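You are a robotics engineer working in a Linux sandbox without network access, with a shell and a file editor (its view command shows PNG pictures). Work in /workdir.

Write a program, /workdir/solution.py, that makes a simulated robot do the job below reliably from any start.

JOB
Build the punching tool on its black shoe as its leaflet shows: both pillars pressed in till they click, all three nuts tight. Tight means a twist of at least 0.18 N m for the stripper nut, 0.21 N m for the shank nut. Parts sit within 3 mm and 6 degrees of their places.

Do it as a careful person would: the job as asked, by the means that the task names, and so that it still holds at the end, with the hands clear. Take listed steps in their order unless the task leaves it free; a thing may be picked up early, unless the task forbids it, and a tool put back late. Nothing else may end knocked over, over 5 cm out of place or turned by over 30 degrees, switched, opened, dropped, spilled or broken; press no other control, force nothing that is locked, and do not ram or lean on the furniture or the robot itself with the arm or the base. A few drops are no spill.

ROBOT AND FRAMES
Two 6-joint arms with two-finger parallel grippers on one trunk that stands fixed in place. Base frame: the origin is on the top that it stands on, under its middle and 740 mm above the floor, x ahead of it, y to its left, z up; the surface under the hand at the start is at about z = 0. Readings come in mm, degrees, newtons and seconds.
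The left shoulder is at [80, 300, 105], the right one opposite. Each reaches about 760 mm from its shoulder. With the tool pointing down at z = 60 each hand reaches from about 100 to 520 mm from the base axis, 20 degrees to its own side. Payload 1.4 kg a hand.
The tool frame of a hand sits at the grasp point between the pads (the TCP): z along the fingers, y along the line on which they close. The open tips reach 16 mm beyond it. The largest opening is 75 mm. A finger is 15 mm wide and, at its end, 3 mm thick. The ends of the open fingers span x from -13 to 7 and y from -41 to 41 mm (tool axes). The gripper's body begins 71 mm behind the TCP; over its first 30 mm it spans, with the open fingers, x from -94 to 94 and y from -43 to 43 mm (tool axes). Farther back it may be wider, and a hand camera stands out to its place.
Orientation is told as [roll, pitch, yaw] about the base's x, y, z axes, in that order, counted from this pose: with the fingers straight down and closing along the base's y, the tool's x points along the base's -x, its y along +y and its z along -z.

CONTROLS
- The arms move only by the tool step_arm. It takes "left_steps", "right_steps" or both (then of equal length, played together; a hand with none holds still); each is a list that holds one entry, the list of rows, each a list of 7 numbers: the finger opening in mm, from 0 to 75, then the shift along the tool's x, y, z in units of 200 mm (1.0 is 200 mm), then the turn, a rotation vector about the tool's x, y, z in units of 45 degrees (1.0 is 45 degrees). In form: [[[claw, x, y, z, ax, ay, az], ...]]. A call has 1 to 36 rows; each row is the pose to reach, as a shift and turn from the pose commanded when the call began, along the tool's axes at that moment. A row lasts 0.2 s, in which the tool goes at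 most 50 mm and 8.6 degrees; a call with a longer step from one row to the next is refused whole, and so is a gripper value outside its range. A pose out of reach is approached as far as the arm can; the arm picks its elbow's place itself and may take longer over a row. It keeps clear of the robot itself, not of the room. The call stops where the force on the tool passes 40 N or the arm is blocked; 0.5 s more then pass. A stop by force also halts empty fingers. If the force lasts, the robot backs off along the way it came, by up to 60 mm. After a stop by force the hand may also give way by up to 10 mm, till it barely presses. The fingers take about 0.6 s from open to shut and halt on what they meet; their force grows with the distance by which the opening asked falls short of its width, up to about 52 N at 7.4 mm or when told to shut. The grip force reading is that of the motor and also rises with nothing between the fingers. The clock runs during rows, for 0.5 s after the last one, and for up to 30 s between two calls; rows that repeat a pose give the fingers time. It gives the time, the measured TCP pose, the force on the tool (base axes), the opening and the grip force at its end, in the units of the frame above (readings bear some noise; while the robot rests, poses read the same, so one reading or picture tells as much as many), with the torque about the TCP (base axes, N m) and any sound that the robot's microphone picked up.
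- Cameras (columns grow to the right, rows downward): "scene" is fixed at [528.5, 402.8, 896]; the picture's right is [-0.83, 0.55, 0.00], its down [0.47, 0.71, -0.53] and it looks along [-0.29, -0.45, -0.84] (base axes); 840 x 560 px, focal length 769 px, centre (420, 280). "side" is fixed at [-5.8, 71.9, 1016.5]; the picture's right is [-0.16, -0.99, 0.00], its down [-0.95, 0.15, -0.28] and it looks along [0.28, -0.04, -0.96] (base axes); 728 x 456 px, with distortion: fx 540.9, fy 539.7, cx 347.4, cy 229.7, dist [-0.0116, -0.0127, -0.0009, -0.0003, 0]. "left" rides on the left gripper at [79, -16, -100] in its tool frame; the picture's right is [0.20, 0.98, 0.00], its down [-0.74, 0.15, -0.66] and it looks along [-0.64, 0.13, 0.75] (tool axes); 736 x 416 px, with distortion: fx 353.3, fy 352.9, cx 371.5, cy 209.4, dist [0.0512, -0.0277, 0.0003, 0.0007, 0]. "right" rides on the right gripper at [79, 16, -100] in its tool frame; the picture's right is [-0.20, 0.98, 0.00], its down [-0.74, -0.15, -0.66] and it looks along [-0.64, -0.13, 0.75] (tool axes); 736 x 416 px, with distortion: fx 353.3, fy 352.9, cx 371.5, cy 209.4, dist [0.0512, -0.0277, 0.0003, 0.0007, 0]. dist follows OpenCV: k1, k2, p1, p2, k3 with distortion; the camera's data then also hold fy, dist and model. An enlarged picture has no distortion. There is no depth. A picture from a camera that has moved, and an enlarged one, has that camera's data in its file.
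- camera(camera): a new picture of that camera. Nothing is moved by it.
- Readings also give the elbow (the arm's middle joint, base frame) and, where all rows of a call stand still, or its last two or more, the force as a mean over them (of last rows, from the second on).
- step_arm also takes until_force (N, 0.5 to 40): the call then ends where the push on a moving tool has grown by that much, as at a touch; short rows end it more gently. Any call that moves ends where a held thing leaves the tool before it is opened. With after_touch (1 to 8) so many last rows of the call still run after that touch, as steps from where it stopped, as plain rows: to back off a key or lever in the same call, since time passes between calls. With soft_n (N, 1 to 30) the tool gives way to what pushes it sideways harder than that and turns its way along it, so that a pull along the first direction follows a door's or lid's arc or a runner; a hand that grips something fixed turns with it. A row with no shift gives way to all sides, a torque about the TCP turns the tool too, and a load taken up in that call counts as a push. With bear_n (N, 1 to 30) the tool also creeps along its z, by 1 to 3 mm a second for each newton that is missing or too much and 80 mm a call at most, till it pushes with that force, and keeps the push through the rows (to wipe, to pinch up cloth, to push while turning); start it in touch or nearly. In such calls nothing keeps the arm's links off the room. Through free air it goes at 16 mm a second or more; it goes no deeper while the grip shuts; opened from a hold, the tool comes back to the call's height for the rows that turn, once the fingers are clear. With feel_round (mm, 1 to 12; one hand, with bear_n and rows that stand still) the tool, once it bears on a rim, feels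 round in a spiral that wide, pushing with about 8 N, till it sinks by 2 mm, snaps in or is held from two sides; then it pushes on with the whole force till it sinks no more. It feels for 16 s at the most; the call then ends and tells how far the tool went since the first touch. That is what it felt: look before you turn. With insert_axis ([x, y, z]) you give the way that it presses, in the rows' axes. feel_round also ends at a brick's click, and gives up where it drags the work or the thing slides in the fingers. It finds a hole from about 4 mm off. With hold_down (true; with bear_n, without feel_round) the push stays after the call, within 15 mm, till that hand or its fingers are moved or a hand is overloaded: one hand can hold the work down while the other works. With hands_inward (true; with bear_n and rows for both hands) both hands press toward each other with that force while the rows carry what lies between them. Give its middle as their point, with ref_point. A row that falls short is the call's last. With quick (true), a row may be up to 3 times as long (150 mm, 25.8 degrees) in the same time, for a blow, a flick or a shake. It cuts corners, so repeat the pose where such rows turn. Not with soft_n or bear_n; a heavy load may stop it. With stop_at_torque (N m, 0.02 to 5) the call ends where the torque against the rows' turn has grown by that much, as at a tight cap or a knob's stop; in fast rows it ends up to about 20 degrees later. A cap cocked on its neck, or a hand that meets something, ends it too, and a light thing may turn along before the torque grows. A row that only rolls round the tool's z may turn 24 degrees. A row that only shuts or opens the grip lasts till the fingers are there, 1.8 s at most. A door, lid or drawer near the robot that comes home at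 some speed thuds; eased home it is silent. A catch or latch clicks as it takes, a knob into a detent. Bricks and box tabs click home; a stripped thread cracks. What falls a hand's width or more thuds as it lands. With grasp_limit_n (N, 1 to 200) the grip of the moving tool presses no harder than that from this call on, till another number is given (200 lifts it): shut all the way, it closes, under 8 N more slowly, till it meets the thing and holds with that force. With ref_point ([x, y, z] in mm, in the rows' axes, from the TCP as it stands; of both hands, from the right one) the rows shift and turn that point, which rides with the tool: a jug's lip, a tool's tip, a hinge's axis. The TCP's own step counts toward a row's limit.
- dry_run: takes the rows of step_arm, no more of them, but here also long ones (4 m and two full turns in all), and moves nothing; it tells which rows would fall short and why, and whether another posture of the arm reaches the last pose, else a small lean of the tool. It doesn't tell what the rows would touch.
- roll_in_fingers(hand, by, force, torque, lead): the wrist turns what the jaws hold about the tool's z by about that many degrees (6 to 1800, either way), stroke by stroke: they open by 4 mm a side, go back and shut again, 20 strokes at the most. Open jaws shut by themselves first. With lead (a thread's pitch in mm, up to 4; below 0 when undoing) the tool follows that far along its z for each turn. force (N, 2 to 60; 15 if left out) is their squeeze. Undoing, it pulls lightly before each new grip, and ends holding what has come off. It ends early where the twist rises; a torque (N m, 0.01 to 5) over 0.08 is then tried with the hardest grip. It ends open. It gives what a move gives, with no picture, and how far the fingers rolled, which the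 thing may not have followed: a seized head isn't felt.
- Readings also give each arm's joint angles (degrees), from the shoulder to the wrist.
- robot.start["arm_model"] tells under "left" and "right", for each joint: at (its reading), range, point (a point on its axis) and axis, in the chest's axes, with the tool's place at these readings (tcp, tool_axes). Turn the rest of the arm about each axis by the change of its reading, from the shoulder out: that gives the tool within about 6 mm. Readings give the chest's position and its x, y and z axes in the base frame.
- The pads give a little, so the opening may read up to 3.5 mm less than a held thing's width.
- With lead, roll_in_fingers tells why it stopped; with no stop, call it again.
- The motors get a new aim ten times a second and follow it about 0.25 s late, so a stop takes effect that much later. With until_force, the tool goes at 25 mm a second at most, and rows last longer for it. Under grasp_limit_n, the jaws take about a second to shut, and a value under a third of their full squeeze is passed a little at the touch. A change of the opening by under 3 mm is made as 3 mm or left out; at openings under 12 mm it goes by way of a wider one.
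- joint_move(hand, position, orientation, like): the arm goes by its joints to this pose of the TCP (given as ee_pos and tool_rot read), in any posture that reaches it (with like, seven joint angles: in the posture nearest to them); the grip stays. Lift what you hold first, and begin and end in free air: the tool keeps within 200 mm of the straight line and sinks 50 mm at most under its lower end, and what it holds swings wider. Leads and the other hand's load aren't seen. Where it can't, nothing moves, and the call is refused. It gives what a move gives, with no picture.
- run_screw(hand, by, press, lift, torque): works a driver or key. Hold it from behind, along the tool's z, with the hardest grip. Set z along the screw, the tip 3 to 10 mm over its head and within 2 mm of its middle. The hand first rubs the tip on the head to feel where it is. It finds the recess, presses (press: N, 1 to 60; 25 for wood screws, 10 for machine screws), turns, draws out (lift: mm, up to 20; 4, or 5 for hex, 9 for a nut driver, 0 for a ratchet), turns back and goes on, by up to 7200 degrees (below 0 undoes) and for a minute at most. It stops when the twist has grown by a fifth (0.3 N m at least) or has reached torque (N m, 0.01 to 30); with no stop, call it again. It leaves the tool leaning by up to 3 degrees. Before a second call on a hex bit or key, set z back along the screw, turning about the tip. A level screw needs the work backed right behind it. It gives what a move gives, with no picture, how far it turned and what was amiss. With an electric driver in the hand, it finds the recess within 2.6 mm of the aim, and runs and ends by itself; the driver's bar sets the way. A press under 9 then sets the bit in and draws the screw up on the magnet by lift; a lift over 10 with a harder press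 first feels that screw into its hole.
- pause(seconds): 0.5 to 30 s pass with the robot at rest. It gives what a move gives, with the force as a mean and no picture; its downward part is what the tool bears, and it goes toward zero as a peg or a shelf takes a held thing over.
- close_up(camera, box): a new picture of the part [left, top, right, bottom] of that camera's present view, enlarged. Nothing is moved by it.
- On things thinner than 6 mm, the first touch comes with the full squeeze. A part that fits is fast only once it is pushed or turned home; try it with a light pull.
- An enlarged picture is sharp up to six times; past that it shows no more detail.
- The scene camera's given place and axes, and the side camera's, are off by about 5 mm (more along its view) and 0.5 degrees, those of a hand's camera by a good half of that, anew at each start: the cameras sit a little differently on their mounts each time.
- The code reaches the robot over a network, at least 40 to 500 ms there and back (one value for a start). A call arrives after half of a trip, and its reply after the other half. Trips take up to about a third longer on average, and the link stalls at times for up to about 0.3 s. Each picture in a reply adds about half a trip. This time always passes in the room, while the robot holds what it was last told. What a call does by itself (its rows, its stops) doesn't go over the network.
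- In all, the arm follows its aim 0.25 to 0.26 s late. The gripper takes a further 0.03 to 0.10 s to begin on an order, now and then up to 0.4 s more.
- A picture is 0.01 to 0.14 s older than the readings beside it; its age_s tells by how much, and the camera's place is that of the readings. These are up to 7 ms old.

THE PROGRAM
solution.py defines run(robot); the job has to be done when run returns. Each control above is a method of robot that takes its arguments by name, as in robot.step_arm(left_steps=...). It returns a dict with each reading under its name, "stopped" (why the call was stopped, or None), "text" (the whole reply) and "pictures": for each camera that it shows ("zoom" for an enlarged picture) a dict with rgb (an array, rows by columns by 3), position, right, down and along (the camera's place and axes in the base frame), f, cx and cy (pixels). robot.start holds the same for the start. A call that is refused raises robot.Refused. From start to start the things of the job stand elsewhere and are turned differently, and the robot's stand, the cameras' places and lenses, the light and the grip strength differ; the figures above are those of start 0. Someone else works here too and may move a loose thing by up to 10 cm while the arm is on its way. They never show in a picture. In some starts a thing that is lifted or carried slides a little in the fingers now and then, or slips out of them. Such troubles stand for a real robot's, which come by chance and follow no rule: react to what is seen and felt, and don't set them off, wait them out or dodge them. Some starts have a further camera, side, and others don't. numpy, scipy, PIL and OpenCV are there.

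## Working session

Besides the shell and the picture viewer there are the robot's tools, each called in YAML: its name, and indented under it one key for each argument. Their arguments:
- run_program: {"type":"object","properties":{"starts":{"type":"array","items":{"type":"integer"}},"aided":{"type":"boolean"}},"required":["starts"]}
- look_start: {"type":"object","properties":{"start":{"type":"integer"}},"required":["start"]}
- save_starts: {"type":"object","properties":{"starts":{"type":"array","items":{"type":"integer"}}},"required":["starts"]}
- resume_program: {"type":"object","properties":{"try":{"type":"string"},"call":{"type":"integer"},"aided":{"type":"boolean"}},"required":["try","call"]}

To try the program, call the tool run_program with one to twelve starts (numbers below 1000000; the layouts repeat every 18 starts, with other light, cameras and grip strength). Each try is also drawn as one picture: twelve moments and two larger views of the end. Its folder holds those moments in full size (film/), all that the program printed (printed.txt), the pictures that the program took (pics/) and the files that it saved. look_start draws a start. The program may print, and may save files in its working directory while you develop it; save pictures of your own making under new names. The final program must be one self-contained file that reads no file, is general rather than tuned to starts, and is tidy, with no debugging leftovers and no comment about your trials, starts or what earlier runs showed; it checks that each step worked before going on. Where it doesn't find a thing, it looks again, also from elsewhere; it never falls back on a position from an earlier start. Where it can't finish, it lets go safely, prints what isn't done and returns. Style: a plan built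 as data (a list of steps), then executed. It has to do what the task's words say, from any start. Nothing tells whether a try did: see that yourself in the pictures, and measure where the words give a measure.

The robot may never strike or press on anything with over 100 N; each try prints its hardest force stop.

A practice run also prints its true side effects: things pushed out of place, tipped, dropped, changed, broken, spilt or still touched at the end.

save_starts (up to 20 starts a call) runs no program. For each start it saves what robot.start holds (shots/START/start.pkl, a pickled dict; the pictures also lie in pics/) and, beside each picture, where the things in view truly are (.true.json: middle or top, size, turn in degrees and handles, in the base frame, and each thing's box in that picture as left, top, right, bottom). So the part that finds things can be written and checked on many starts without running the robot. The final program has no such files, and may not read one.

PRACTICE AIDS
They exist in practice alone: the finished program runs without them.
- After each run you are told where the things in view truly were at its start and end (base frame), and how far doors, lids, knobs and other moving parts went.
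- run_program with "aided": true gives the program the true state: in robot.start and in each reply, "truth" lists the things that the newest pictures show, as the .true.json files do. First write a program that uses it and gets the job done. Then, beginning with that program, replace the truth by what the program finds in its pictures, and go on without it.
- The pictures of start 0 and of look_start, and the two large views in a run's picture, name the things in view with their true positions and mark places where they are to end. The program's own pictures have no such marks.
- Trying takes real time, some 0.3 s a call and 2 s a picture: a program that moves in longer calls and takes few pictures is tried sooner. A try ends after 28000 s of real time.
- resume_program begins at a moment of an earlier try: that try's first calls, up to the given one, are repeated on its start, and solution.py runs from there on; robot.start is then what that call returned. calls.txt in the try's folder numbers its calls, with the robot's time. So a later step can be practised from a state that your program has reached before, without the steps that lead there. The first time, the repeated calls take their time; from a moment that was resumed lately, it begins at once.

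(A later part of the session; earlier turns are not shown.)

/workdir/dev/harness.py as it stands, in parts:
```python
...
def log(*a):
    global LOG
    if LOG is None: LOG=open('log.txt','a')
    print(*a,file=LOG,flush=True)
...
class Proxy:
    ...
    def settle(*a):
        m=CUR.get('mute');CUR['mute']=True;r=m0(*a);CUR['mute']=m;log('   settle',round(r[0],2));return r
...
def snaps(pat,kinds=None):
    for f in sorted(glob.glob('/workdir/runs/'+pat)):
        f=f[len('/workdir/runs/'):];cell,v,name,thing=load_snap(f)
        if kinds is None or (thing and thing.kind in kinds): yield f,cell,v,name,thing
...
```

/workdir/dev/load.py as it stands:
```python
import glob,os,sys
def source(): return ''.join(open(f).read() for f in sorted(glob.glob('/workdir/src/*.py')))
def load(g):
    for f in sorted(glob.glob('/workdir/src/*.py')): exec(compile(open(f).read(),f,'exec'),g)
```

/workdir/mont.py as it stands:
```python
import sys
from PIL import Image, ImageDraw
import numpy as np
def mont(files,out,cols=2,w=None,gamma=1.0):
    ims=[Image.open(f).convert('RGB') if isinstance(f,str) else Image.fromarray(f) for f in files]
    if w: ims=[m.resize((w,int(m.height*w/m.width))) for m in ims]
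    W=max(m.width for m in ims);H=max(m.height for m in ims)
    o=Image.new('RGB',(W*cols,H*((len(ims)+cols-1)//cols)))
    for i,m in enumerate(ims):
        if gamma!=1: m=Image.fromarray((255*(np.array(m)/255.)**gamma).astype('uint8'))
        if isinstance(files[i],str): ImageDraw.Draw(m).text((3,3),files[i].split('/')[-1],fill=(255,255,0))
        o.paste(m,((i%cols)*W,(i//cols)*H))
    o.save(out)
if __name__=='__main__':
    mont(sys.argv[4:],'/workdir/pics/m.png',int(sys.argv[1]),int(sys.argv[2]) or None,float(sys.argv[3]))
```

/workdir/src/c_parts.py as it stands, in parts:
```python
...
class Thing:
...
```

```bash
cd /workdir; cat src/j_skills.py src/k_plan.py
```

```text
# ---------------------------------------------------------------- taking parts and setting them down

def best_tool(cell, arm, grasp, thing, pose, rise, carried, inertia=.5):
    """The tool pose and opening for a grasp of a thing at this pose; inertia favours the arm's present posture."""
    options = Options(arm, [grasp], pose, cell.all_but(thing), rise, carried)
    best = np.argmin(options.cost[0] + inertia * options.detour[0])
    if not np.isfinite(options.cost[0, best]):
        raise NoWay(f'the {arm.name} hand has no room to hold the {thing.kind.name}')
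    return options.tools[0, best], options.opening[0, best]


def check_hold(arm, view):
    """Measures how the part lies in the fingers: as it was gripped, or else where it has slid to."""
    thing, hold = arm.held, arm.gripped
    middle = hold[:3, :3] @ thing.kind.middle + hold[:3, 3]
    sighting = Sighting(view, thing.kind.shape, (), lambda x: inv(arm.mount) @ about(middle, x) @ hold)
    x, _ = fit([sighting], np.zeros(6), [4, 2, 4, .008, .015, .015], 4)
    support = sighting.support
    slid, _ = fit([sighting], np.zeros(6), [8, 1, 8, .008, .15, .015], 16, WIDE)
    if sighting.support > support + .15:
        x, support, arm.gripped = slid, sighting.support, about(middle, slid) @ hold
        arm.grasp = copy.copy(arm.grasp)
        arm.grasp.hand = inv(arm.gripped)
    if support < .4:
        raise Trouble(f'the {thing.kind.name} is not seen in the fingers')
    arm.hold = about(middle, x) @ hold
    thing.pose = arm.tool @ arm.hold


def reach_for(cell, arm, thing, grasp):
    """Brings the open fingers round a part and gives the tool's pose, or None if the part was not quite there."""
    cell.park(cell.other(arm))
    tool, opening = best_tool(cell, arm, grasp, thing, levelled(thing), APPROACH, False)
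    cell.travel(arm, joints_for(arm.base, backed_off(tool, APPROACH)), opening)
    expected = thing.middle
    if not cell.look_at(arm, thing, 12):
        if not inspect(cell, thing):
            cell.lose(thing)
        return None
    if norm(thing.middle - expected) > 8:
        return None
    cell.look_round(arm, thing, carry(tool, hand_balls(arm.name, round(opening))[:, :3]))
    tool, opening = best_tool(cell, arm, grasp, thing, levelled(thing), APPROACH, False, inertia=20)
    tool = thing.pose @ inv(levelled(thing)) @ tool
    way = joints_for(arm.base, np.array([backed_off(tool, rise) for rise in (42, 30, 20, 10, 0)]))
    if not abs(way[0] - arm.joints).max() < 12 * DEG or np.isnan(way).any():
        return None
    arm.follow(way, 10, opening)
    return tool


def take(cell, arm, thing, grasp):
    """Picks a part up. Tells False, with the hand empty, if the grasp has to be planned anew."""
    try:
        tool = reach_for(cell, arm, thing, grasp)
    except NoWay:
        return False
    if tool is None:
        return False
    arm.grip(0, grasp_limit_n=200)
    if abs(arm.width + 1 - grasp.width) > 3.5:
        raise Trouble(f'the fingers missed the {thing.kind.name}')
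    thing.pose, thing.propped = tool @ inv(grasp.hand), False
    arm.held, arm.grasp = thing, grasp
    arm.hold = arm.gripped = inv(arm.tool) @ thing.pose
    arm.draw_off(shift(z=APPROACH - 8) @ arm.tool, 15)
    check_hold(arm, cell.snap(arm, thing.corners, 8))
    return True


def lined_up(arm, tool, target):
    """The tool pose near this one that brings the held part onto the target's axis."""
    part = tool @ arm.hold
    if arm.held.kind.round:
        target = pose_of((swing(part[:3, 2], target[:3, 2]) @ part)[:3, :3], target[:3, 3])
    elif target[:3, 0] @ part[:3, 0] < 0:
        target = target @ turn('z', np.pi)
    return target @ inv(arm.hold)


def sink(arm, force, way, **options):
    """Lets the hand go straight down by up to way mm, pressing with this force."""
    down = (arm.tool[:3, :3].T @ -UP).tolist()
    return arm.play(np.tile(arm.aim, (int(np.clip(5 + way / 2.4, 5, 36)), 1)),
                    bear_n=force, insert_axis=down, **options)


def let_go(arm, rise):
    arm.held = None
    arm.reset_aim()
    arm.grip(min(arm.width + 10, 75))
    arm.draw_off(backed_off(arm.tool, rise), 10)


@replanning
def bring_over(cell, arm, rests):
    """Carries the held part to just above the easiest of these resting poses, and gives that one.

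    A part that has slid in the fingers may have to be let go a little higher.
    """
    thing = arm.held
    for rise in (0, 5, 12, 20):
        poses = shift(z=rise) @ np.array(rests)
        costs = [Options(arm, [arm.grasp], pose, cell.all_but(thing), 30, True).best[0] for pose in poses]
        if np.isfinite(costs).any():
            break
    rest = poses[np.argmin(costs)]
    tool = lined_up(arm, best_tool(cell, arm, arm.grasp, thing, rest, 30, True)[0], rest)
    cell.travel(arm, joints_for(arm.base, shift(z=30) @ tool))
    with contextlib.suppress(Trouble):
        check_hold(arm, cell.snap(arm, thing.corners, 8))
    arm.vet(arm.aims_for(arm.line_to(lined_up(arm, tool, rest)), 10))
    arm.slide(shift(z=5) @ lined_up(arm, tool, rest), 10)
    return shift(z=-rise) @ rest


def set_down(cell, arm, rests):
    """Lays or stands the held part on the table."""
    thing, rest = arm.held, bring_over(cell, arm, rests)
    sink(arm, 3, thing.middle[2] - Thing(thing.kind, rest).middle[2])
    thing.pose = rest
    let_go(arm, APPROACH)
    if not cell.look_at(arm, thing, 12) and not inspect(cell, thing):
        cell.lose(thing)


def circle(arm, tool, radius):
    """Lets the held part bear lightly on what stops it, and moves it in a spiral round this pose, out and back.

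    The arm trails most as it reaches out and draws in, so the spiral is stretched that way.
    """
    phase, out = np.linspace(0, np.pi, 60)[:, None], unit(tool[:2, 3] - arm.base[:2, 3])
    spiral = radius * np.sin(phase) * (1.8 * np.cos(10 * phase) * out + np.sin(10 * phase) * [-out[1], out[0]])
    arm.reset_aim()
    arm.play(arm.aims_for(joints_for(arm.base, shift(*spiral.T) @ tool), .92 * radius, bearing=2.5)[:36])


class Insertion:
    """A held part on its way down to a seat on the shoe, which it begins to enter lead_in mm higher."""

    def __init__(self, cell, arm, seat, lead_in):
        self.cell, self.arm, self.thing, self.seat, self.lead_in = cell, arm, arm.held, seat, lead_in
        self.tool = best_tool(cell, arm, arm.grasp, self.thing, cell.shoe.pose @ seat, lead_in + HOVER, True)[0]
        self.aside = np.eye(4)

    def over(self, rise):
        """The tool's pose with the part this high over its seat."""
        return lined_up(self.arm, self.tool, self.cell.shoe.pose @ self.aside @ shift(z=rise) @ self.seat)

    @property
    def height(self):
        return (inv(self.cell.shoe.pose @ self.seat) @ self.thing.pose)[2, 3]

    @property
    def miss(self):
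        step = step_of(inv(self.over(self.height) @ self.arm.hold) @ self.thing.pose)
        return norm(step[:2]) + abs(step[5]) * self.thing.kind.size[0] / 3 * (not self.thing.kind.round)

    def look(self, measure_shoe):
        """Measures the part and the shoe in one picture."""
        view = self.cell.snap(self.arm, np.vstack([self.cell.shoe.corners, self.thing.corners]), 6)
        check_hold(self.arm, view)
        measure_shoe(view)

    def line_up(self):
        """Brings the part to just above its way in, by two looks. A part that hides the shoe is first held aside."""
        cell, arm, hides = self.cell, self.arm, self.thing.kind.size[0] >= SHOE.size[0]
        if hides:
            arm.draw_off(self.over(self.lead_in + HOVER) @ shift(y=-3 * CAMERA_Y[arm.name]), 12)
        self.look(cell.find_shoe)
        arm.slide(self.over(self.lead_in + HOVER - 6), 8 if hides else 5)
        self.look(cell.follow_shoe if hides else cell.find_shoe)
        arm.slide(self.over(self.lead_in + 3), 5)
        for _ in range(3):
            if self.miss > 1:
                rises = self.lead_in + np.array([7, 5, 3])
                arm.follow(joints_for(arm.base, np.array([self.over(rise) for rise in rises])), 3)

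    def feel_in(self):
        """Lowers the part, and circles it wherever it sticks. Tells whether it has reached its seat."""
        arm, drop = self.arm, self.thing.kind.drop
        arm.play(arm.aims_for(arm.line_to(self.over(self.lead_in - 5)), 2))
        for radius, force in ((0, 4), (2.8, 4), (3.8, 6), (4.8, 8)):
            if radius:
                circle(arm, self.over(self.height - 1), radius)
            if self.miss > 6.5:
                return False
            if drop <= self.height < self.lead_in - 3.5:
                sink(arm, force, self.height)
            if self.height < drop:
                return True
        return self.height < min(self.lead_in - 7, self.lead_in / 2.5, 14)

    def lift(self):
        self.arm.reset_aim()
        self.arm.draw_off(shift(z=self.lead_in + HOVER - self.height) @ self.arm.tool, 8)


@replanning
def insert(cell, arm, seat, lead_in):
    """Sets the held part on its seat; where it does not go in, it is tried again a little aside."""
    insertion, thing = Insertion(cell, arm, seat, lead_in), arm.held
    cell.travel(arm, joints_for(arm.base, insertion.over(lead_in + HOVER)))
    arm.vet(arm.aims_for(arm.line_to(insertion.over(-2)), 10))
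    arm.heard = ''
    for aside in ((0, 0), (1.5, 0), (-.8, 1.3), (-.8, -1.3)):
        insertion.aside = shift(*aside)
        insertion.line_up()
        if insertion.feel_in():
            thing.seat, thing.pose = seat, cell.shoe.pose @ seat
            thing.fast = thing.kind is PILLAR and 'snap' in arm.heard
            return let_go(arm, APPROACH)
        insertion.lift()
    raise Trouble(f'the {thing.kind.name} does not go onto its seat')


# ---------------------------------------------------------------- pressing and screwing

@replanning
def press_home(cell, pillar):
    """Presses on a pillar's top with the shut fingers till it clicks."""
    stances = [Grasp(PILLAR, PILLAR.size[2], 0, 0, tilt * DEG) for tilt in (0, -12, 12)]
    for stance in stances:
        stance.hand = stance.hand @ shift(x=4 * np.sign(stance.tilt))
    arm, stance = min(itertools.product(cell.arms, stances), key=lambda pair: 12 * abs(pair[1].tilt) + Options(
        pair[0], pair[1:], pillar.pose, cell.all_but(pillar), HOVER, True).best[0])
    cell.park(cell.other(arm))
    touch = inv(cell.shoe.pose) @ best_tool(cell, arm, stance, pillar, pillar.pose, HOVER, True)[0]
    cell.travel(arm, joints_for(arm.base, shift(z=HOVER) @ cell.shoe.pose @ touch), 0)
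    cell.find_shoe(cell.snap(arm, np.vstack([cell.shoe.corners, pillar.corners]), 6))
    home = joints_for(arm.base, shift(z=-2) @ cell.shoe.pose @ touch)
    pushes = np.array([arm.aims_for([home], 40, bearing=force)[-1] for force in range(0, 41, 4)])
    arm.vet(pushes)
    arm.slide(shift(z=3) @ cell.shoe.pose @ touch, 6)
    arm.heard = ''
    for reached, push in enumerate(pushes):
        reply = arm.play([push, push])
        pillar.fast = 'snap' in arm.heard
        if pillar.fast or reply['stopped'] or arm.force[2] > 34:
            break
    if not reply['stopped']:
        arm.play(pushes[reached::-1])
    arm.reset_aim()
    arm.draw_off(shift(z=HOVER) @ cell.shoe.pose @ touch, 10)
    if not pillar.fast:
        raise Trouble('the pillar does not click')


def widest_sweep(cell, nut, opening):
    """The arm and the lean of its hand that turn the nut farthest in one stroke, and the spins, clockwise."""
    spins, ways = np.arange(360, -360, -5) * DEG, []
    for arm, tilt in itertools.product(cell.arms, np.array([0, -10, 10, -20, 20]) * DEG):
        hand = Grasp(nut.kind, nut.kind.knurl + 5, 0, 5, tilt).hand
        tools = nut.pose @ turn('z', spins) @ hand
        q = joints_for(arm.base, np.array([shift(z=-8) @ tools, shift(z=4) @ tools, shift(z=HOVER) @ tools]))
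        free = (arm.spare(q) > [[2 * DEG], [2 * DEG], [0]]).all(0)
        if free.any():
            centres, radii = body_balls(arm, q[1, free], opening)
            free[free] = gaps(centres, radii, cell.all_but(nut)).min(1) > 2
        runs = np.split(np.arange(len(spins)), np.flatnonzero(np.diff(free)) + 1)
        ways += [(np.ptp(spins[run]) - 3 * abs(tilt), arm, hand, spins[run])
                 for run in runs if free[run[0]] and len(run) > 12]
    if not ways:
        raise NoWay(f'no hand can turn the {nut.kind.name}')
    return max(ways, key=lambda way: way[0])[1:]


class Screwing:
    """A hand that turns a nut about the nut's own axis, stroke by stroke."""

    def __init__(self, cell, nut, seat, pitch):
        self.cell, self.nut, self.seat, self.pitch = cell, nut, seat, pitch
        self.wide = nut.kind.size[0] + 16
        self.arm, self.hand, self.spins = widest_sweep(cell, nut, self.wide)

    def tools(self, spins, drop=0.):
        return (self.cell.shoe.pose @ self.nut.seat @ shift(z=-np.linspace(0, drop, len(spins)))
                @ turn('z', spins) @ self.hand)

    def go_in(self):
        cell, arm = self.cell, self.arm
        cell.park(cell.other(arm))
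        cell.travel(arm, joints_for(arm.base, shift(z=HOVER) @ self.tools(self.spins)[0]), self.wide)
        cell.find_shoe(cell.snap(arm, np.vstack([cell.shoe.corners, self.nut.corners]), 6))
        sweep = self.tools(self.spins)
        arm.vet(arm.aims_for(joints_for(arm.base, np.vstack([sweep, shift(z=-7) @ sweep[::-1]])), 20))
        arm.slide(sweep[0], 8)

    def shut(self, force):
        self.arm.grip(0, grasp_limit_n=force)
        if abs(self.arm.width + 2 - self.nut.kind.size[0]) > 3.5:
            raise Trouble(f'the fingers missed the {self.nut.kind.name}')

    def go_back(self):
        arm = self.arm
        arm.grip(self.wide)
        path = joints_for(arm.base, self.tools(self.spins))
        arm.play(arm.aims_for(path[np.argmin(abs(path - arm.joints).max(1))::-1], 20, 22 * DEG), quick=True)

    def run(self):
        """One quick stroke with a light grip. Tells whether the nut held against it."""
        arm, nut = self.arm, self.nut
        self.shut(25)
        drop = min(self.pitch * np.ptp(self.spins) / (2 * np.pi), nut.seat[2, 3] - self.seat[2, 3])
        aims = arm.aims_for(joints_for(arm.base, self.tools(self.spins, drop)), 40, 16 * DEG)
        held = 'torque' in (arm.play(aims, stop_at_torque=.15, quick=True)['stopped'] or '')
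        nut.seat = shift(z=-drop * (not held)) @ nut.seat
        self.go_back()
        return held

    def wring(self, torque):
        """Turns in small steps with the full grip. Tells whether the twist passed the torque by a margin."""
        arm, twists = self.arm, [0.]
        self.shut(200)
        for tool in self.tools(self.spins[0] - np.arange(1, 20) * 3 * DEG):
            aim = arm.aims_for([joints_for(arm.base, tool)], 40)[-1]
            twists.append(arm.play([aim, aim])[arm.name + '_ft_torque'][2])
            if min(twists[-2:]) > torque + .14:
                break
        self.go_back()
        return np.minimum(twists[1:], twists[:-1]).max() > torque + .09


@replanning
def screw_down(cell, nut, seat, pitch, torque):
    """Runs a nut down its thread to this seat and tightens it by the torque."""
    hand = Screwing(cell, nut, seat, pitch)
    hand.go_in()
    turns = (nut.seat[2, 3] - seat[2, 3]) / pitch + 3
    tight = any(hand.run() and hand.wring(torque) for _ in range(int(turns * 2 * np.pi / np.ptp(hand.spins)) + 1))
    if tight:
        nut.seat, nut.pose, nut.fast = seat, cell.shoe.pose @ seat, True
    hand.arm.draw_off(shift(z=HOVER + 5) @ hand.arm.tool, 10)
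    if not tight:
        raise Trouble(f'the {nut.kind.name} does not get tight')


# ---------------------------------------------------------------- the steps of the job

def confirm(cell, thing, lead_in, arm=None):
    """Looks whether a part sits on its seat, first with this arm as it stands. If not, it is loose or missing."""
    look = functools.partial(cell.check_seat, thing=thing, lead_in=lead_in, doubts=[])
    if not (arm and look(arm)) and not inspect(cell, thing, look, tries=3):
        cell.lose(thing)


def mount(cell, kind, count, seats, lead_in):
    """Brings parts of this kind to the seats till count of them sit there; they begin to enter lead_in mm higher."""
    for thing in cell.fitted(kind) if len(cell.fitted(kind)) == count else ():
        confirm(cell, thing, lead_in)
    for _ in range(15):
        taken = [thing.seat[:2, 3] for thing in cell.fitted(kind)]
        if len(taken) == count:
            return
        find_parts(cell)
        free = [seat for seat in seats if not any(np.allclose(seat[:2, 3], place) for place in taken)]
        leg = next_leg(cell, [thing for thing in cell.loose() if thing.kind is kind], free, lead_in)
        if not take(cell, leg.arm, leg.thing, leg.grasp):
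            continue
        if leg.end.seat is None:
            set_down(cell, leg.arm, [leg.end.pose])
        else:
            insert(cell, leg.arm, leg.end.seat, lead_in)
            confirm(cell, leg.thing, lead_in, leg.arm)
    raise Trouble(f'the {kind.name} does not get to its seat')


def tighten(cell, kind, height, pitch, torque):
    for nut in cell.fitted(kind):
        if not nut.fast:
            screw_down(cell, nut, shift(*nut.seat[:2, 3], height), pitch, torque)


def click_in(cell, height):
    for pillar in cell.fitted(PILLAR):
        if not pillar.fast:
            press_home(cell, pillar)
        pillar.seat = shift(*pillar.seat[:2, 3], height)
        pillar.pose = cell.shoe.pose @ pillar.seat


def clear_hands(cell):
    for arm in cell.arms:
        cell.park(arm)


def recover(cell):
    """Gets both hands free and empty after a step has gone wrong."""
    for arm in cell.arms:
        arm.reset_aim()
        if arm.held and arm.width < arm.grasp.width - 7:
            cell.lose(arm.held)
            arm.held = None
        if not arm.held and 3 < arm.width < 65 and arm.opening < 3:
            arm.grip(arm.width + 10)
        cell.retreat(arm)
        if arm.held:
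            set_down(cell, arm, free_rests(cell, arm.held, arm.grasp.tilt))
    clear_hands(cell)
    if cell.shoe_in_doubt:
        find_shoe_again(cell)


def give_up(cell):
    """Ends with empty hands; a part for which no place is found is lowered onto what is below it."""
        recover(cell)
    for arm in cell.arms:
        if arm.held:
                for _ in range(1 + int(arm.held.middle[2] / 70)):
                    sink(arm, 3, 70)
                let_go(arm, APPROACH)


Step = collections.namedtuple('Step', 'what action arguments', defaults=[()])
STUDS = [shift(0, sign * STUD_Y, 50) for sign in (-1, 1)]
BORES = [shift(sign * BORE_X, 0, 6) for sign in (-1, 1)]
COLLARS = [shift(sign * BORE_X, 0, 24) for sign in (-1, 1)]

PLAN = [
    Step('find the shoe', get_bearings),
    Step('find the parts', find_parts),
    Step('set the die into the shoe', mount, (DIE, 1, [shift(z=10)], 10)),
    Step('lay the stripper bar on the studs', mount, (BAR, 1, [shift(z=34) @ turn('z', np.pi / 2)], 21)),
    Step('put on the first stripper nut', mount, (NUT, 1, STUDS, 5)),
    Step('tighten the first stripper nut', tighten, (NUT, 44, 1., .18)),
    Step('put on the second stripper nut', mount, (NUT, 2, STUDS, 5)),
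    Step('tighten the second stripper nut', tighten, (NUT, 44, 1., .18)),
    Step('stand the first pillar in its bore', mount, (PILLAR, 1, BORES, 14)),
    Step('press the first pillar till it clicks', click_in, (5,)),
    Step('stand the second pillar in its bore', mount, (PILLAR, 2, BORES, 14)),
    Step('press the second pillar till it clicks', click_in, (5,)),
    Step('slip the first spring over its pillar', mount, (SPRING, 1, COLLARS, 80)),
    Step('slip the second spring over its pillar', mount, (SPRING, 2, COLLARS, 80)),
    Step('slide the punch plate onto the pillars', mount, (PLATE, 1, [shift(z=68)], 36)),
    Step('drop the punch through the plate', mount, (PUNCH, 1, [shift(z=39)], 55)),
    Step('put on the shank nut', mount, (SHANK, 1, [shift(z=91)], 13)),
    Step('tighten the shank nut', tighten, (SHANK, 85, 1.5, .21)),
    Step('take the hands clear', clear_hands),
]
ATTEMPTS = 8


def carry_out(cell, step):
    """Tries a step, and again after putting right what went wrong. Tells whether it got done."""
    for attempt in range(ATTEMPTS):
        try:
            if attempt:
                recover(cell)
            if attempt == 2:
                check_parts(cell)
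            step.action(cell, *step.arguments)
            return True
        except Exception as trouble:  # whatever it was, the hands must be freed before the program ends
            print(f'{step.what}: {trouble}')
    return False


def run(robot):
    cell = Cell(robot)
    for done, step in enumerate(PLAN):
        if not carry_out(cell, step):
            give_up(cell)
            print('Not done:', '; '.join(step.what for step in PLAN[done:]))
            return
    print('The punching tool is built.')
```

```bash
cd /workdir; cat dev/harness.py dev/reguess.py dev/jv.py dev/ed.py dev/looks.sh dev/lg.sh dev/stub_drop.py; ls runs/056_start121 runs/056_start121/snaps | head -30
```

```text
"""Practice only: logging proxy, overlays, checkpoints, truth."""
import sys,pickle,json,glob,time,os,io
sys.path.insert(0,'/workdir/dev');sys.path.insert(0,'/workdir')
from load import load
load(globals())
from mont import mont
from PIL import Image
np.set_printoptions(suppress=True,linewidth=200,precision=2)
LOG=None;DRY=0;G=globals()
def log(*a):
    global LOG
    if LOG is None: LOG=open('log.txt','a')
    print(*a,file=LOG,flush=True)
def say(*a): print(*a,flush=True);log('>>',*a)
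class Proxy:
    def __init__(s,robot): s.r=robot;s.start=robot.start;s.Refused=robot.Refused;s.n=0;s.truth=[];s.t=robot.start.get('time_s',0);s.last=robot.start;s.real=0
    def __getattr__(s,name):
        f=getattr(s.r,name)
        def call(**kw):
            t=time.time();r=f(**kw);s.n+=1;s.real+=time.time()-t
            if 'truth' in r and r.get('pictures'): s.truth=r['truth']
            if 'time_s' in r:
                s.t=r['time_s'];s.last=r;h=kw.get('hand') or ('left' if 'left_steps' in kw else 'right')
                extra=[l for l in r['text'].split('\n') if not l.startswith(('time_s','left_','right_','chest')) and 'joints allow' not in l]
                log(s.n,name,h,'t',s.t,'rows',len(kw.get(h+'_steps',[[]])[0]),{k:v for k,v in kw.items() if 'steps' not in k and k not in('hand','position','orientation')} or '',r[h+'_ee_pos'],r[h+'_tool_rot'],'F',r[h+'_force'],'T',r[h+'_ft_torque'],'w',r[h+'_width'],r[h+'_grip_force'],r['stopped'] or '',' | '.join(extra))
            elif name=='dry_run':
                s.n-=DRY
                if 'every row' not in r['text']: log(s.n,'VET',r['text'][:250].replace('\n',' '))
            else: log(s.n,name,kw)
            return r
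        return call
KINDS={k.name:k for k in G.values() if isinstance(k,Kind)}
KINDS['row of the leaflets']=BACKDROP
NAMES={'die shoe':SHOE,'die spring':SPRING,'round die':DIE,'stripper bar':BAR,'punch plate':PLATE,'round punch':PUNCH,'guide pillar':PILLAR,'stripper nut':NUT,'shank nut':SHANK}
def true_pose(t):
    k=NAMES[t['name']];c=t['centre'];yaw=t['yaw']*DEG
    if t['tilt']>45:
        p=on_table(k.lying,0,0,yaw+(np.pi if k is SHANK else 0));m=p[:3,:3]@k.middle+p[:3,3];return shift(c[0]-m[0],c[1]-m[1])@p
    return shift(c[0],c[1],t['foot_top_z'][0])@turn('z',yaw+(np.pi/2 if k is BAR else 0))
def truth_things(truth):
    out=[Thing(NAMES[t['name']],true_pose(t)) for t in truth if t['name'] in NAMES]
    p=[t for t in out if t.kind is PUNCH][0].pose[:3,3]
    return out+[Thing(RACK,on_table(RACK.standing,p[0],p[1],np.pi/2)),Thing(LEAFLET,shift(p[0]+115,p[1]-199)),Thing(LEAFLET,shift(p[0]+112,p[1]+395))]
def layout_truth(n):
    T={}
    for f in glob.glob(f'/workdir/shots/{n%18}/pics/*.true.json'):
        for t in json.load(open(f))['things']: T[(t['name'],tuple(t['centre']))]=t
    return list(T.values())
def start_number(): return int(os.getcwd().split('start')[-1].split('_')[0])
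def rgb_of(view,gamma=.7): return np.ascontiguousarray((255*((np.exp(view.image)-14).clip(0,255)/255)**gamma).astype('uint8'))
def draw(im,view,shape,pose,screens=(),col=(0,255,0)):
    p,a,n=view.outline(shape,pose,screens)
    for u in view.project(a): cv2.circle(im,(int(u[0]*16),int(u[1]*16)),14,col,-1,cv2.LINE_AA,4)
    return im
CUR={}
def watch():
    f0=G['fit']
    def fit(sightings,start,*a,**k):
        x,C=f0(sightings,start,*a,**k)
        if CUR.get('mute'): return x,C
        os.makedirs('fits',exist_ok=True);n=CUR['robot'].n
        for v in {s.view for s in sightings}:
            im=CUR['im'] if CUR.get('view') is v else rgb_of(v)
            for s in sightings:
                if s.view is v: draw(im,v,s.shape,s.place(x),s.screens)
            CUR['im'],CUR['view']=im,v
            Image.fromarray(im).save('fits/%04d.jpg'%n,quality=88)
        pickle.dump([(s.view.pose,s.place(x),s.support,next((k.name for k in KINDS.values() if k.shape is s.shape),None),s.view.screens[0][1] if s.view.screens else None) for s in sightings],open('fits/%04d.pkl'%n,'ab'))
        log('   fit',x[:3],np.degrees(x[3:6]),'sd',np.sqrt(np.diag(C))[:3],'sup',[(round(s.support,2),s.count) for s in sightings])
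        return x,C
    G['fit']=fit
    s0=Cell.snap
    def snap(cell,camera,*a,**k):
        v=s0(cell,camera,*a,**k);os.makedirs('snaps',exist_ok=True);w=copy.copy(v);w.image=None;w.answers={}
        jpg=cv2.imencode('.png',np.rint(np.exp(v.image)-14).clip(0,255).astype('uint8'))[1] if CUR.get('keep',True) else None
        with open('snaps/%04d_%s.pkl'%(CUR['robot'].n,sys._getframe(1).f_code.co_name),'wb') as f: P(f).dump((cell,w,jpg,camera.name,CUR.get('subject')))
        return v
    Cell.snap=snap
    l0=Cell.look_at
    def look_at(cell,arm,thing,*a,**k):
        CUR['subject']=thing;m=thing.middle;r=l0(cell,arm,thing,*a,**k);log('LOOK',thing.kind.name,m,thing.middle-m,r,thing.propped);CUR['subject']=None;return r
    Cell.look_at=look_at
    c0=Cell.check_seat
    def check_seat(cell,arm,thing,lead_in,doubts):
        CUR['subject']=thing;m=CUR.get('mute');CUR['mute']=True;r=c0(cell,arm,thing,lead_in,doubts);CUR['mute']=m;log('   doubts',[round(d[0]) for d in doubts]);log('SEAT',thing.kind.name,r,thing.seat is not None);CUR['subject']=None;return r
    Cell.check_seat=check_seat
    n0=G['next_leg']
    def next_leg(*a):
        t=time.time();l=n0(*a);log('LEG',l.thing.kind.name,l.arm.name,'tilt',round(l.grasp.tilt/DEG),'cost',round(l.cost,1),'seat' if l.end.seat is not None else l.end.pose[:3,3],'%.0fs'%(time.time()-t));return l
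    G['next_leg']=next_leg
    p0=Arm.play
    def play(arm,*a,**k):
        r=p0(arm,*a,**k);i=CUR.get('ins')
        if i and i.arm is arm and arm.held is i.thing and i.height<i.lead_in+8: log('   AT',(inv(i.cell.shoe.pose@i.seat)@arm.held.pose)[:3,3].round(1),sys._getframe(1).f_code.co_name)
        return r
    Arm.play=play
    i0=Insertion.__init__
    def init(s,*a): i0(s,*a);CUR['ins']=s
    Insertion.__init__=init
    m0=Cell.settle
    def settle(*a):
        m=CUR.get('mute');CUR['mute']=True;r=m0(*a);CUR['mute']=m;log('   settle',round(r[0],2));return r
    Cell.settle=settle
class P(pickle.Pickler):
    def persistent_id(s,o):
        if isinstance(o,Proxy): return 'robot'
        if isinstance(o,Kind): return o.name
class U(pickle.Unpickler):
    def persistent_load(s,p): return CUR.get('robot') if p=='robot' else KINDS[p]
    def find_class(s,m,n): return G[n] if n in G and m in('harness','__main__','builtins','dbg') and isinstance(G[n],type) else super().find_class(m,n)
def save(cell,tag,extra=None):
    r=CUR['robot'];os.makedirs('ck',exist_ok=True)
    with open('ck/%04d_%s.pkl'%(r.n,tag),'wb') as f: P(f).dump((r.n,r.t,cell,extra))
    say('ck',r.n,tag,'t',r.t,'real',round(time.time()-CUR['t0']),'in calls',round(r.real))
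def restore(path):
    n,t,cell,extra=U(open(glob.glob('/workdir/runs/'+path)[0],'rb')).load()
    if CUR.get('robot'): CUR['robot'].n=n
    for a in cell.arms: a.__dict__.setdefault('heard','');a.__dict__.setdefault('barred',np.zeros((0,6)))
    cell.__dict__.setdefault('anchor',levelled(cell.shoe) if hasattr(cell.shoe,'propped') else None)
    for t in cell.things: t.__dict__.setdefault('propped',False);t.__dict__.setdefault('trust',.1)
    return cell,extra
def load_snap(path):
    cell,v,png,name,thing=U(open(glob.glob('/workdir/runs/'+path)[0],'rb')).load()
    for t in cell.things: t.__dict__.setdefault('trust',0.)
    v.image=np.log(cv2.imdecode(png,1).astype(np.float32)+14);return cell,v,name,thing
def begin(robot):
    CUR['robot']=Proxy(robot);CUR['t0']=time.time();watch();return CUR['robot']
def off(arm,goal): 
    e=inv(goal)@arm.tool;return np.r_[arm.tool[:3,3]-goal[:3,3],np.degrees(step_of(e)[3:])]
def gauge(c,T):
    S=[t for t in T if t.kind is SHOE][0].pose
    if S[:2,0]@c.shoe.pose[:2,0]<0: S=S@turn('z',np.pi)
    return c.shoe.pose@inv(S)
def report(c,T):
    Gg=gauge(c,T);o=['G%s'%np.rint(step_of(Gg)[[0,1,5]]*[1,1,573]).astype(int)]
    for t in c.things:
        L=[x for x in T if x.kind is t.kind]
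        if L and t.kind is not SHOE and t.seat is None:
            x=min(L,key=lambda x:norm(x.middle-t.middle));d=t.middle-Thing(t.kind,Gg@x.pose).middle
            o.append('%s%s%s%s'%(t.kind.name.split()[-1][:5] if t.kind is not SHANK else 'shank','P'*int(t.propped),np.rint(d).astype(int),'' if not t.on_its_side else 'a%d'%(angle_between(t.pose[:3,2],x.pose[:3,2])/DEG)))
    return ' '.join(o)
def judged(v,shape,pose,screens=(),im=None,gamma=.7):
    im=rgb_of(v,gamma) if im is None else im
    p,a,n=v.outline(shape,inv(v.pose)@pose,screens)
    if len(p)<2: return im
    size=a[:,2]/v.f;px=v.project(a);miss,clear=v.find_edges(px,n,max(2.,.6/np.median(size)));ok=clear*(abs(miss)<np.maximum(1.2,.5/size))
    for u,k in zip(px,ok): cv2.circle(im,(int(u[0]*16),int(u[1]*16)),18,(int(255*(1-k)),int(255*k),0),-1,cv2.LINE_AA,4)
    return im
def snaps(pat,kinds=None):
    for f in sorted(glob.glob('/workdir/runs/'+pat)):
        f=f[len('/workdir/runs/'):];cell,v,name,thing=load_snap(f)
        if kinds is None or (thing and thing.kind in kinds): yield f,cell,v,name,thing
def true_for(f,cell,thing):
    T=truth_things(layout_truth(int(f.split('start')[1].split('/')[0].split('_')[0])));Gg=gauge(cell,T)
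    return min([Thing(t.kind,Gg@t.pose) for t in T if t.kind is thing.kind],key=lambda t:norm(t.middle-thing.middle))

import traceback
def drive(robot,ck=None,first=0,last=99):
    rec=bool(ck and "trouble" in ck)
    robot=begin(robot);CUR['keep']=True
    if ck: cell,first=restore(ck)
    else: cell=Cell(robot)
    notes=[]
    for k,step in list(enumerate(PLAN))[first:last]:
        log('STEP',k,step.what)
        for attempt in range(ATTEMPTS):
            try:
                if attempt or rec: rec=False;G['recover'](cell)
                if attempt==2: G['check_parts'](cell)
                step.action(cell,*step.arguments);break
            except Exception as e:
                if not isinstance(e,Trouble): log(traceback.format_exc())
                say('!',k,robot.n,str(e)[:100],'/'.join(f.name for f in traceback.extract_tb(e.__traceback__)[1:5]))
                os.makedirs('ck',exist_ok=True)
                with open('ck/%04d_trouble.pkl'%robot.n,'wb') as f: P(f).dump((robot.n,robot.t,cell,k))
        else:
            say('GAVE UP at',k,step.what)
            with contextlib.suppress(Trouble,robot.Refused): G['recover'](cell)
            return cell
        os.makedirs('ck',exist_ok=True)
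        with open('ck/%04d_s%02d.pkl'%(robot.n,k+1),'wb') as f: P(f).dump((robot.n,robot.t,cell,k+1))
        log('ck',robot.n,k+1,'t',robot.t,'real',round(time.time()-CUR['t0']))
        if k==1: log(report(cell,truth_things(layout_truth(start_number()))))
    say('DONE t',robot.t,'real',round(time.time()-CUR['t0']));return cell

def inject(plan):
    """plan: {kind name: share of the carry}; lets the part fall once there."""
    p0=Arm.play
    def play(arm,aims,*a,**k):
        if arm.held and arm.held.kind.name in plan and sys._getframe(3).f_code.co_name=='travel':
            n=max(1,round(len(aims)*plan.pop(arm.held.kind.name)));p0(arm,aims[:n],*a,**k)
            t=arm.held;arm.held=None;cell=sys._getframe(3).f_locals['self']
            say('DROP',t.kind.name,CUR['robot'].n,np.rint(carry(inv(cell.shoe.pose),t.middle[None])[0]).astype(int))
            p0(arm,arm.aim[None],arm.width+6);arm.held=t;return p0(arm,arm.aim[None],0)
        return p0(arm,aims,*a,**k)
    Arm.play=play
def random_drops(count):
    rng=np.random.default_rng(start_number());names=[k.name for k in STOCK if k.grips]
    inject({n:rng.uniform(.1,1) for n in rng.choice(names,count,replace=False)})
# reguess.py run from to ... : first guesses for the missing part from the scan views
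from harness import *
ims=[];A=sys.argv[1:]
for run,a,b in zip(A[::3],A[1::3],A[2::3]):
    S=[s for s in snaps(run+'/snaps/*_scan.pkl') if int(a)<=int(s[0].split('/')[-1][:4])<=int(b)];cell=S[-1][1];views=[s[2] for s in S];ref=[];t0=time.time();kind=missing(cell)[0]
    for k in range(2):
        t=best_guess(views,kind,cell.things+[Thing(WALL,cell.fences[WALL])],True,ref)
        if t: ref.append(t)
    print(run,kind.name,len(views),[(np.rint(t.middle).tolist(),round(t.pose[2,2],2),t.propped) for t in ref],'%.0fs'%((time.time()-t0)/2))
    if ref:
        t=ref[0];v=max(views,key=lambda v:len(v.outline(kind.shape,inv(v.pose)@t.pose,cell.screens(v,t))[0]));c=np.rint(v.project(carry(inv(v.pose),t.middle[None]))[0]).astype(int)
        ims.append(np.array(Image.fromarray(judged(v,kind.shape,t.pose)).crop((*(c-[100,75]),*(c+[100,75])))))
mont(ims,'/workdir/pics/m.png',5,360)
# judged look_at snaps: cols width run n1 n2 ...
from harness import *
ims=[]
for a in sys.argv[3:]:
    if '_' in a: run=a;continue
    cell,v,name,thing=load_snap('%s/snaps/%04d_*'%(run,int(a)));s,pose,pr=cell.settle(v,thing,12)
    fn='/tmp/%s_%s_%.2f.png'%(run[-3:],a,s);Image.fromarray(judged(v,thing.kind.shape,pose,cell.screens(v,thing))).save(fn);ims.append(fn)
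os.system('cd /workdir; python mont.py %s %s 1 '%tuple(sys.argv[1:3])+' '.join(ims))
def sub(p,*pairs):
    p='/workdir/'+p;s=open(p).read()
    for a,b in zip(pairs[::2],pairs[1::2]):
        assert a in s,(p,a)
        s=s.replace(a,b)
    open(p,'w').write(s)
def between(p,a,b,new):
    p='/workdir/'+p;s=open(p).read();i=s.index(a);j=s.index(b,i) if b else len(s)
    open(p,'w').write(s[:i]+new+s[j:])
#!/bin/bash
# looks.sh run from to [pattern]
awk -v a=$2 -v b=$3 '/^[0-9]+ /{n=$1} n>=a&&n<=b{ if($1=="settle") s=$2; else if($1=="LOOK") print n,s,$0; else if($1~/^(LEG|SEAT|>>|STEP|doubts)/) print n,$0}' /workdir/runs/$1/log.txt | grep -E "${4:-.}" | sed -E 's/LOOK //; s/([0-9])\.[0-9]* *([] -])/\1 \2/2g; s/ +/ /g; s/\[ /[/g; s/ \]/]/g; s/True/T/g; s/False/F/g; s/stripper //; s/punch plate/plate/'
#!/bin/bash
# usage: lg.sh run from to
awk -v a=$2 -v b=$3 '/^[0-9]+ /{n=$1} n>=a&&n<=b' /workdir/runs/$1/log.txt | sed -E "s/, .insert_axis.: \[[^]]*\]//; s/ step_arm//; s/\{'camera': //; s/ T \[[^]]*\]//; s/ sd \[[^]]*\]//; s/the commanded pose is now the measured one//" | cut -c1-${4:-190}
import sys;sys.path.insert(0,'/workdir/dev')
from harness import *
def run(robot): random_drops(4);drive(robot)
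runs/056_start121:
calls.txt
ck
film
film.png
fits
log.txt
pics
printed.txt
snaps
solution.py

runs/056_start121/snaps:
0001_calibrate_mount.pkl
0004_calibrate_mount.pkl
0007_<lambda>.pkl
0008_<lambda>.pkl
0009_<lambda>.pkl
0010_<lambda>.pkl
0013_calibrate.pkl
0016_calibrate.pkl
0019_calibrate.pkl
0022_calibrate.pkl
0025_calibrate.pkl
0028_calibrate.pkl
0031_calibrate.pkl
0036_calibrate.pkl
0039_calibrate.pkl
0042_calibrate.pkl
0045_calibrate.pkl
```

```bash
cd /workdir; cat > dev/reg.py <<'E'
# reg.py pattern part parts : new look_at against the logged one
from harness import *
import re as R
pat,part,parts=sys.argv[1],int(sys.argv[2]),int(sys.argv[3])
out=[]
for d in sorted(glob.glob('/workdir/runs/'+pat))[part::parts]:
    run=d.split('/')[-1];old={};n=0
    for l in open(d+'/log.txt'):
        w=l.split()
        if w and w[0].isdigit(): n=int(w[0])
        elif w and w[0]=='settle': s=float(w[1])
        elif w and w[0]=='LOOK': old[n]=(s,w[-2]=='True',w[-1]=='True',np.array(R.findall(r'\[([^]]*)\]',l)[1].split(),float))
    for f,cell,v,name,thing in snaps(run+'/snaps/*_look_at.pkl'):
        n=int(f.split('/')[-1][:4]);t0=time.time();m=thing.middle
        s,pose,pr=cell.settle(v,thing,12);o=old[n]
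        out.append((run,n,thing.kind.name,o[0],o[1],o[2],s,bool(pr),norm(Thing(thing.kind,pose).middle-m-o[3]),time.time()-t0))
pickle.dump(out,open('/tmp/reg%d.pkl'%part,'wb'))
E
cat > dev/reg2.py <<'E'
import pickle,numpy as np,collections
R=sum((pickle.load(open('/tmp/reg%d.pkl'%k,'rb')) for k in (0,1)),[])
K=collections.defaultdict(list)
for r in R: K[r[2]].append(r)
for k,L in K.items():
    T=[r for r in L if r[4]]
    print(k,len(L),len(T),'old %.2f new %.2f min %.2f time %.1f max %.1f'%(np.mean([r[3] for r in T]),np.mean([r[6] for r in T]),min(r[6] for r in T),np.mean([r[9] for r in L]),max(r[9] for r in L)))
for r in R:
    if (r[4] and (r[6]<r[3]-.06 or r[7]!=r[5] or r[8]>2)) or (not r[4] and r[6]>.54): print(r[0][-3:],r[1],r[2],r[3],'TF'[not r[4]],'P'*r[5],'-> %.2f'%r[6],'P'*r[7],'%.0f'%r[8])
E
(dev/py /workdir/dev/reg.py '054*' 0 2 & dev/py /workdir/dev/reg.py '054*' 1 2; wait); dev/py /workdir/dev/reg2.py
```

```text
shank nut 22 20 old 0.90 new 0.91 min 0.80 time 0.5 max 0.7
punch plate 16 16 old 0.75 new 0.75 min 0.68 time 0.3 max 0.3
stripper nut 32 32 old 0.81 new 0.81 min 0.67 time 1.4 max 2.9
stripper bar 18 18 old 0.80 new 0.80 min 0.61 time 0.2 max 0.2
pillar 59 50 old 0.79 new 0.80 min 0.64 time 0.6 max 0.8
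spring 34 34 old 0.79 new 0.79 min 0.59 time 1.0 max 1.7
die 16 16 old 0.89 new 0.89 min 0.77 time 0.4 max 0.7
rack 20 18 old 0.75 new 0.74 min 0.57 time 0.3 max 0.4
punch 26 18 old 0.88 new 0.88 min 0.76 time 0.2 max 0.3
100 279 rack 0.86 T  -> 0.66  0
101 144 pillar 0.43 F  -> 0.70  3
101 154 rack 0.85 T  -> 0.75  0
103 125 pillar 0.63 T  -> 0.85  4
108 150 pillar 0.45 F  -> 0.59 P 17
111 568 pillar 0.54 T P -> 0.74  8
```

```bash
cd /workdir; dev/py /workdir/dev/jv.py 2 600 054_start101 144 054_start103 125 054_start108 150 054_start111 568; (dev/py /workdir/dev/reg.py '056*' 0 2 & dev/py /workdir/dev/reg.py '056*' 1 2; wait); dev/py /workdir/dev/reg2.py
```

```text
shank nut 25 25 old 0.91 new 0.91 min 0.72 time 0.5 max 0.9
punch plate 59 26 old 0.74 new 0.74 min 0.44 time 0.5 max 1.0
stripper nut 102 43 old 0.85 new 0.85 min 0.70 time 1.6 max 3.0
die 490 78 old 0.73 new 0.73 min 0.35 time 0.6 max 1.0
stripper bar 50 23 old 0.77 new 0.81 min 0.54 time 0.4 max 0.7
pillar 75 56 old 0.80 new 0.81 min 0.49 time 0.6 max 0.8
rack 27 26 old 0.75 new 0.75 min 0.61 time 0.3 max 0.3
spring 44 39 old 0.76 new 0.74 min 0.25 time 1.2 max 2.1
punch 23 21 old 0.88 new 0.87 min 0.78 time 0.2 max 0.3
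120 124 pillar 0.83 T  -> 0.49  2
120 451 pillar 0.57 T  -> 0.69  4
120 537 pillar 0.39 F  -> 0.74  2
120 934 punch plate 0.57 T  -> 0.53  18
122 144 pillar 0.72 T P -> 0.79  5
122 151 pillar 0.43 T  -> 0.64 P 15
122 158 pillar 0.59 T P -> 0.86 P 6
122 167 die 0.72 F  -> 0.72  1
122 172 die 0.94 F  -> 0.95  1
122 175 die 0.92 F  -> 0.92  1
122 216 die 0.36 F  -> 0.55 P 19
122 296 die 0.37 F  -> 0.55 P 16
122 352 die 0.88 F  -> 0.88  14
122 355 die 0.91 F  -> 0.91  14
122 451 die 0.55 T  -> 0.35  20
122 576 die 0.92 F  -> 0.92  16
122 579 die 0.87 F  -> 0.87  15
122 645 die 0.35 F  -> 0.62 P 25
122 880 die 0.79 T  -> 0.35  21
122 883 die 0.81 T  -> 0.72  0
122 888 die 0.72 F  -> 0.56  11
122 913 die 0.36 F  -> 0.54 P 12
122 930 die 0.81 T  -> 0.41  22
122 933 die 0.92 T  -> 0.80  0
122 934 spring 0.8 F  -> 0.80  1
122 937 die 0.81 F  -> 0.65  7
122 940 die 0.34 F  -> 0.60 P 45
122 943 die 0.65 F  -> 0.58 P 43
122 1096 pillar 0.34 F P -> 0.75 P 1
124 123 pillar 0.44 F  -> 0.80  2
124 190 die 0.47 T  -> 0.76  3
124 226 die 0.4 F  -> 0.74  1
124 625 spring 0.82 T  -> 0.25  16
128 184 die 0.39 F  -> 0.64 P 10
128 271 die 0.42 F  -> 0.60 P 8
128 312 die 0.44 F  -> 0.57 P 15
128 315 die 0.33 F  -> 0.62 P 20
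128 475 die 0.75 F  -> 0.62  17
128 478 die 0.48 F  -> 0.56 P 43
128 481 die 0.44 F  -> 0.63 P 31
128 500 die 0.66 F  -> 0.54  18
128 549 die 0.41 F  -> 0.56  12
128 692 die 0.43 F  -> 0.57 P 29
128 741 die 0.46 F  -> 0.69 P 10
128 885 die 0.36 F  -> 0.66 P 12
128 891 die 0.62 F  -> 0.67 P 44
128 925 die 0.44 F  -> 0.60 P 33
128 935 die 0.34 F  -> 0.60 P 14
128 975 die 0.41 F  -> 0.55 P 8
128 1072 die 0.62 T  -> 0.56  3
128 1213 die 0.49 F  -> 0.68 P 18
128 1263 die 0.56 T  -> 0.56  11
128 1281 die 0.55 F  -> 0.54  14
128 1355 die 0.39 F  -> 0.66 P 34
128 1401 die 0.59 T  -> 0.51  5
128 1407 die 0.54 T  -> 0.54  8
128 1456 pillar 0.89 T  -> 0.85  10
128 1465 pillar 0.93 T  -> 0.84  4
128 1470 pillar 0.62 T  -> 0.93  16
128 1482 die 0.53 F  -> 0.62 P 38
128 1513 die 0.52 F  -> 0.64  5
128 1516 die 0.57 F  -> 0.60  0
128 1655 die 0.62 F  -> 0.59  9
128 1658 die 0.54 F  -> 0.66  9
128 1683 die 0.6 F  -> 0.63  8
128 1766 die 0.7 F  -> 0.70  11
128 1783 die 0.46 F  -> 0.54  6
128 1789 die 0.64 F  -> 0.64  11
128 1792 die 0.6 F  -> 0.59  15
128 1811 die 0.57 T  -> 0.54  2
128 1839 die 0.49 F  -> 0.54  5
128 1845 die 0.62 T  -> 0.54 P 9
128 1849 die 0.6 T  -> 0.60  14
128 1852 die 0.39 F  -> 0.62 P 19
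128 1855 die 0.53 F  -> 0.65 P 33
128 1874 die 0.58 F  -> 0.58  10
128 1880 die 0.59 F  -> 0.54  10
128 1886 die 0.78 F  -> 0.79  10
128 1953 die 0.54 T  -> 0.58  3
128 1956 die 0.57 F  -> 0.55  8
128 1963 die 0.66 F  -> 0.66  14
128 1966 die 0.63 F  -> 0.67  9
128 1969 die 0.45 F  -> 0.60 P 21
128 2000 die 0.23 F  -> 0.61 P 33
128 2064 die 0.59 T  -> 0.35  6
121 285 stripper bar 0.6 T  -> 0.90 P 14
121 289 stripper bar 0.63 T  -> 0.91 P 12
121 293 stripper bar 0.54 T  -> 0.84 P 13
121 497 spring 0.7 T  -> 0.60  3
121 517 stripper nut 0.81 F  -> 0.67 P 40
121 708 stripper nut 0.69 F  -> 0.55  18
121 999 stripper nut 1.0 F  -> 0.95  16
121 1002 stripper nut 0.94 F  -> 0.84  12
121 1010 stripper nut 0.67 F  -> 0.68  18
121 1071 stripper nut 0.73 F  -> 0.54  14
121 1074 stripper nut 0.93 F  -> 0.94  12
123 237 die 0.5 T  -> 0.66  7
123 243 die 0.41 F  -> 0.68  1
123 246 die 0.48 F  -> 0.70  2
123 252 die 0.47 T  -> 0.65  7
123 258 die 0.48 T  -> 0.70  7
123 264 die 0.46 T  -> 0.69  7
123 270 die 0.48 T  -> 0.69  7
123 276 die 0.48 T  -> 0.69  7
123 326 die 0.48 T  -> 0.63  7
123 496 stripper nut 0.91 F  -> 0.93  15
123 499 stripper nut 0.85 F  -> 0.84  9
123 635 stripper nut 0.71 F  -> 0.75  4
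123 638 stripper nut 0.8 T  -> 0.70  8
123 647 stripper nut 0.76 F  -> 0.76  12
123 652 stripper nut 0.82 F  -> 0.77  12
123 655 stripper nut 0.74 F  -> 0.66  9
123 969 stripper nut 0.69 F  -> 0.56  13
123 972 stripper nut 0.62 F  -> 0.59  14
123 1060 stripper nut 0.93 F  -> 0.96  9
123 1063 stripper nut 0.98 F  -> 0.96  16
123 1153 stripper nut 0.7 F  -> 0.65  14
123 1361 stripper nut 0.56 F  -> 0.62  10
123 1406 stripper nut 0.84 F  -> 0.67  16
123 1409 stripper nut 0.85 F  -> 0.71  14
123 1499 stripper nut 0.99 F  -> 0.98  11
123 1502 stripper nut 0.62 F  -> 0.64  15
133 380 spring 0.86 F  -> 0.86  2
133 384 spring 0.81 F  -> 0.81  1
133 387 spring 0.82 F  -> 0.82  3
133 681 stripper bar 0.44 F  -> 0.55 P 22
```

View /workdir/pics/m.png

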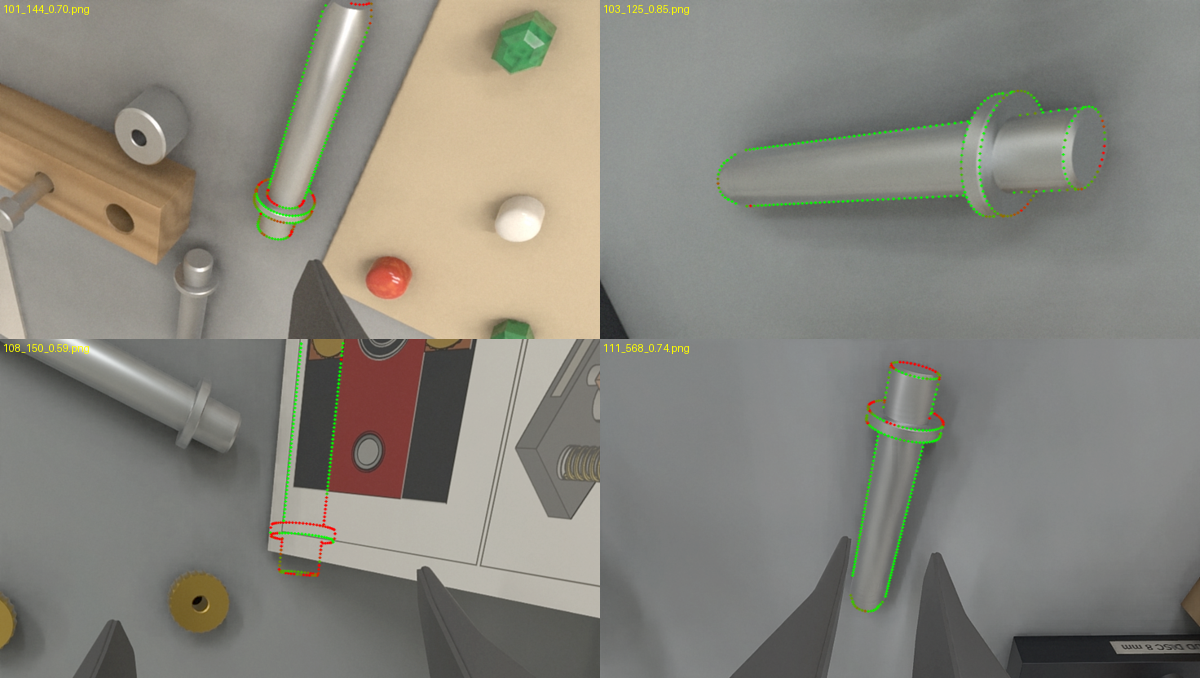

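```bash
cd /workdir; dev/py /workdir/dev/jv.py 4 400 056_start122 167 352 645 940 056_start128 184 315 481 741 885 1213 1355 1766 1886 056_start120 124 056_start123 237 056_start133 380
```

```text
(no output)
```

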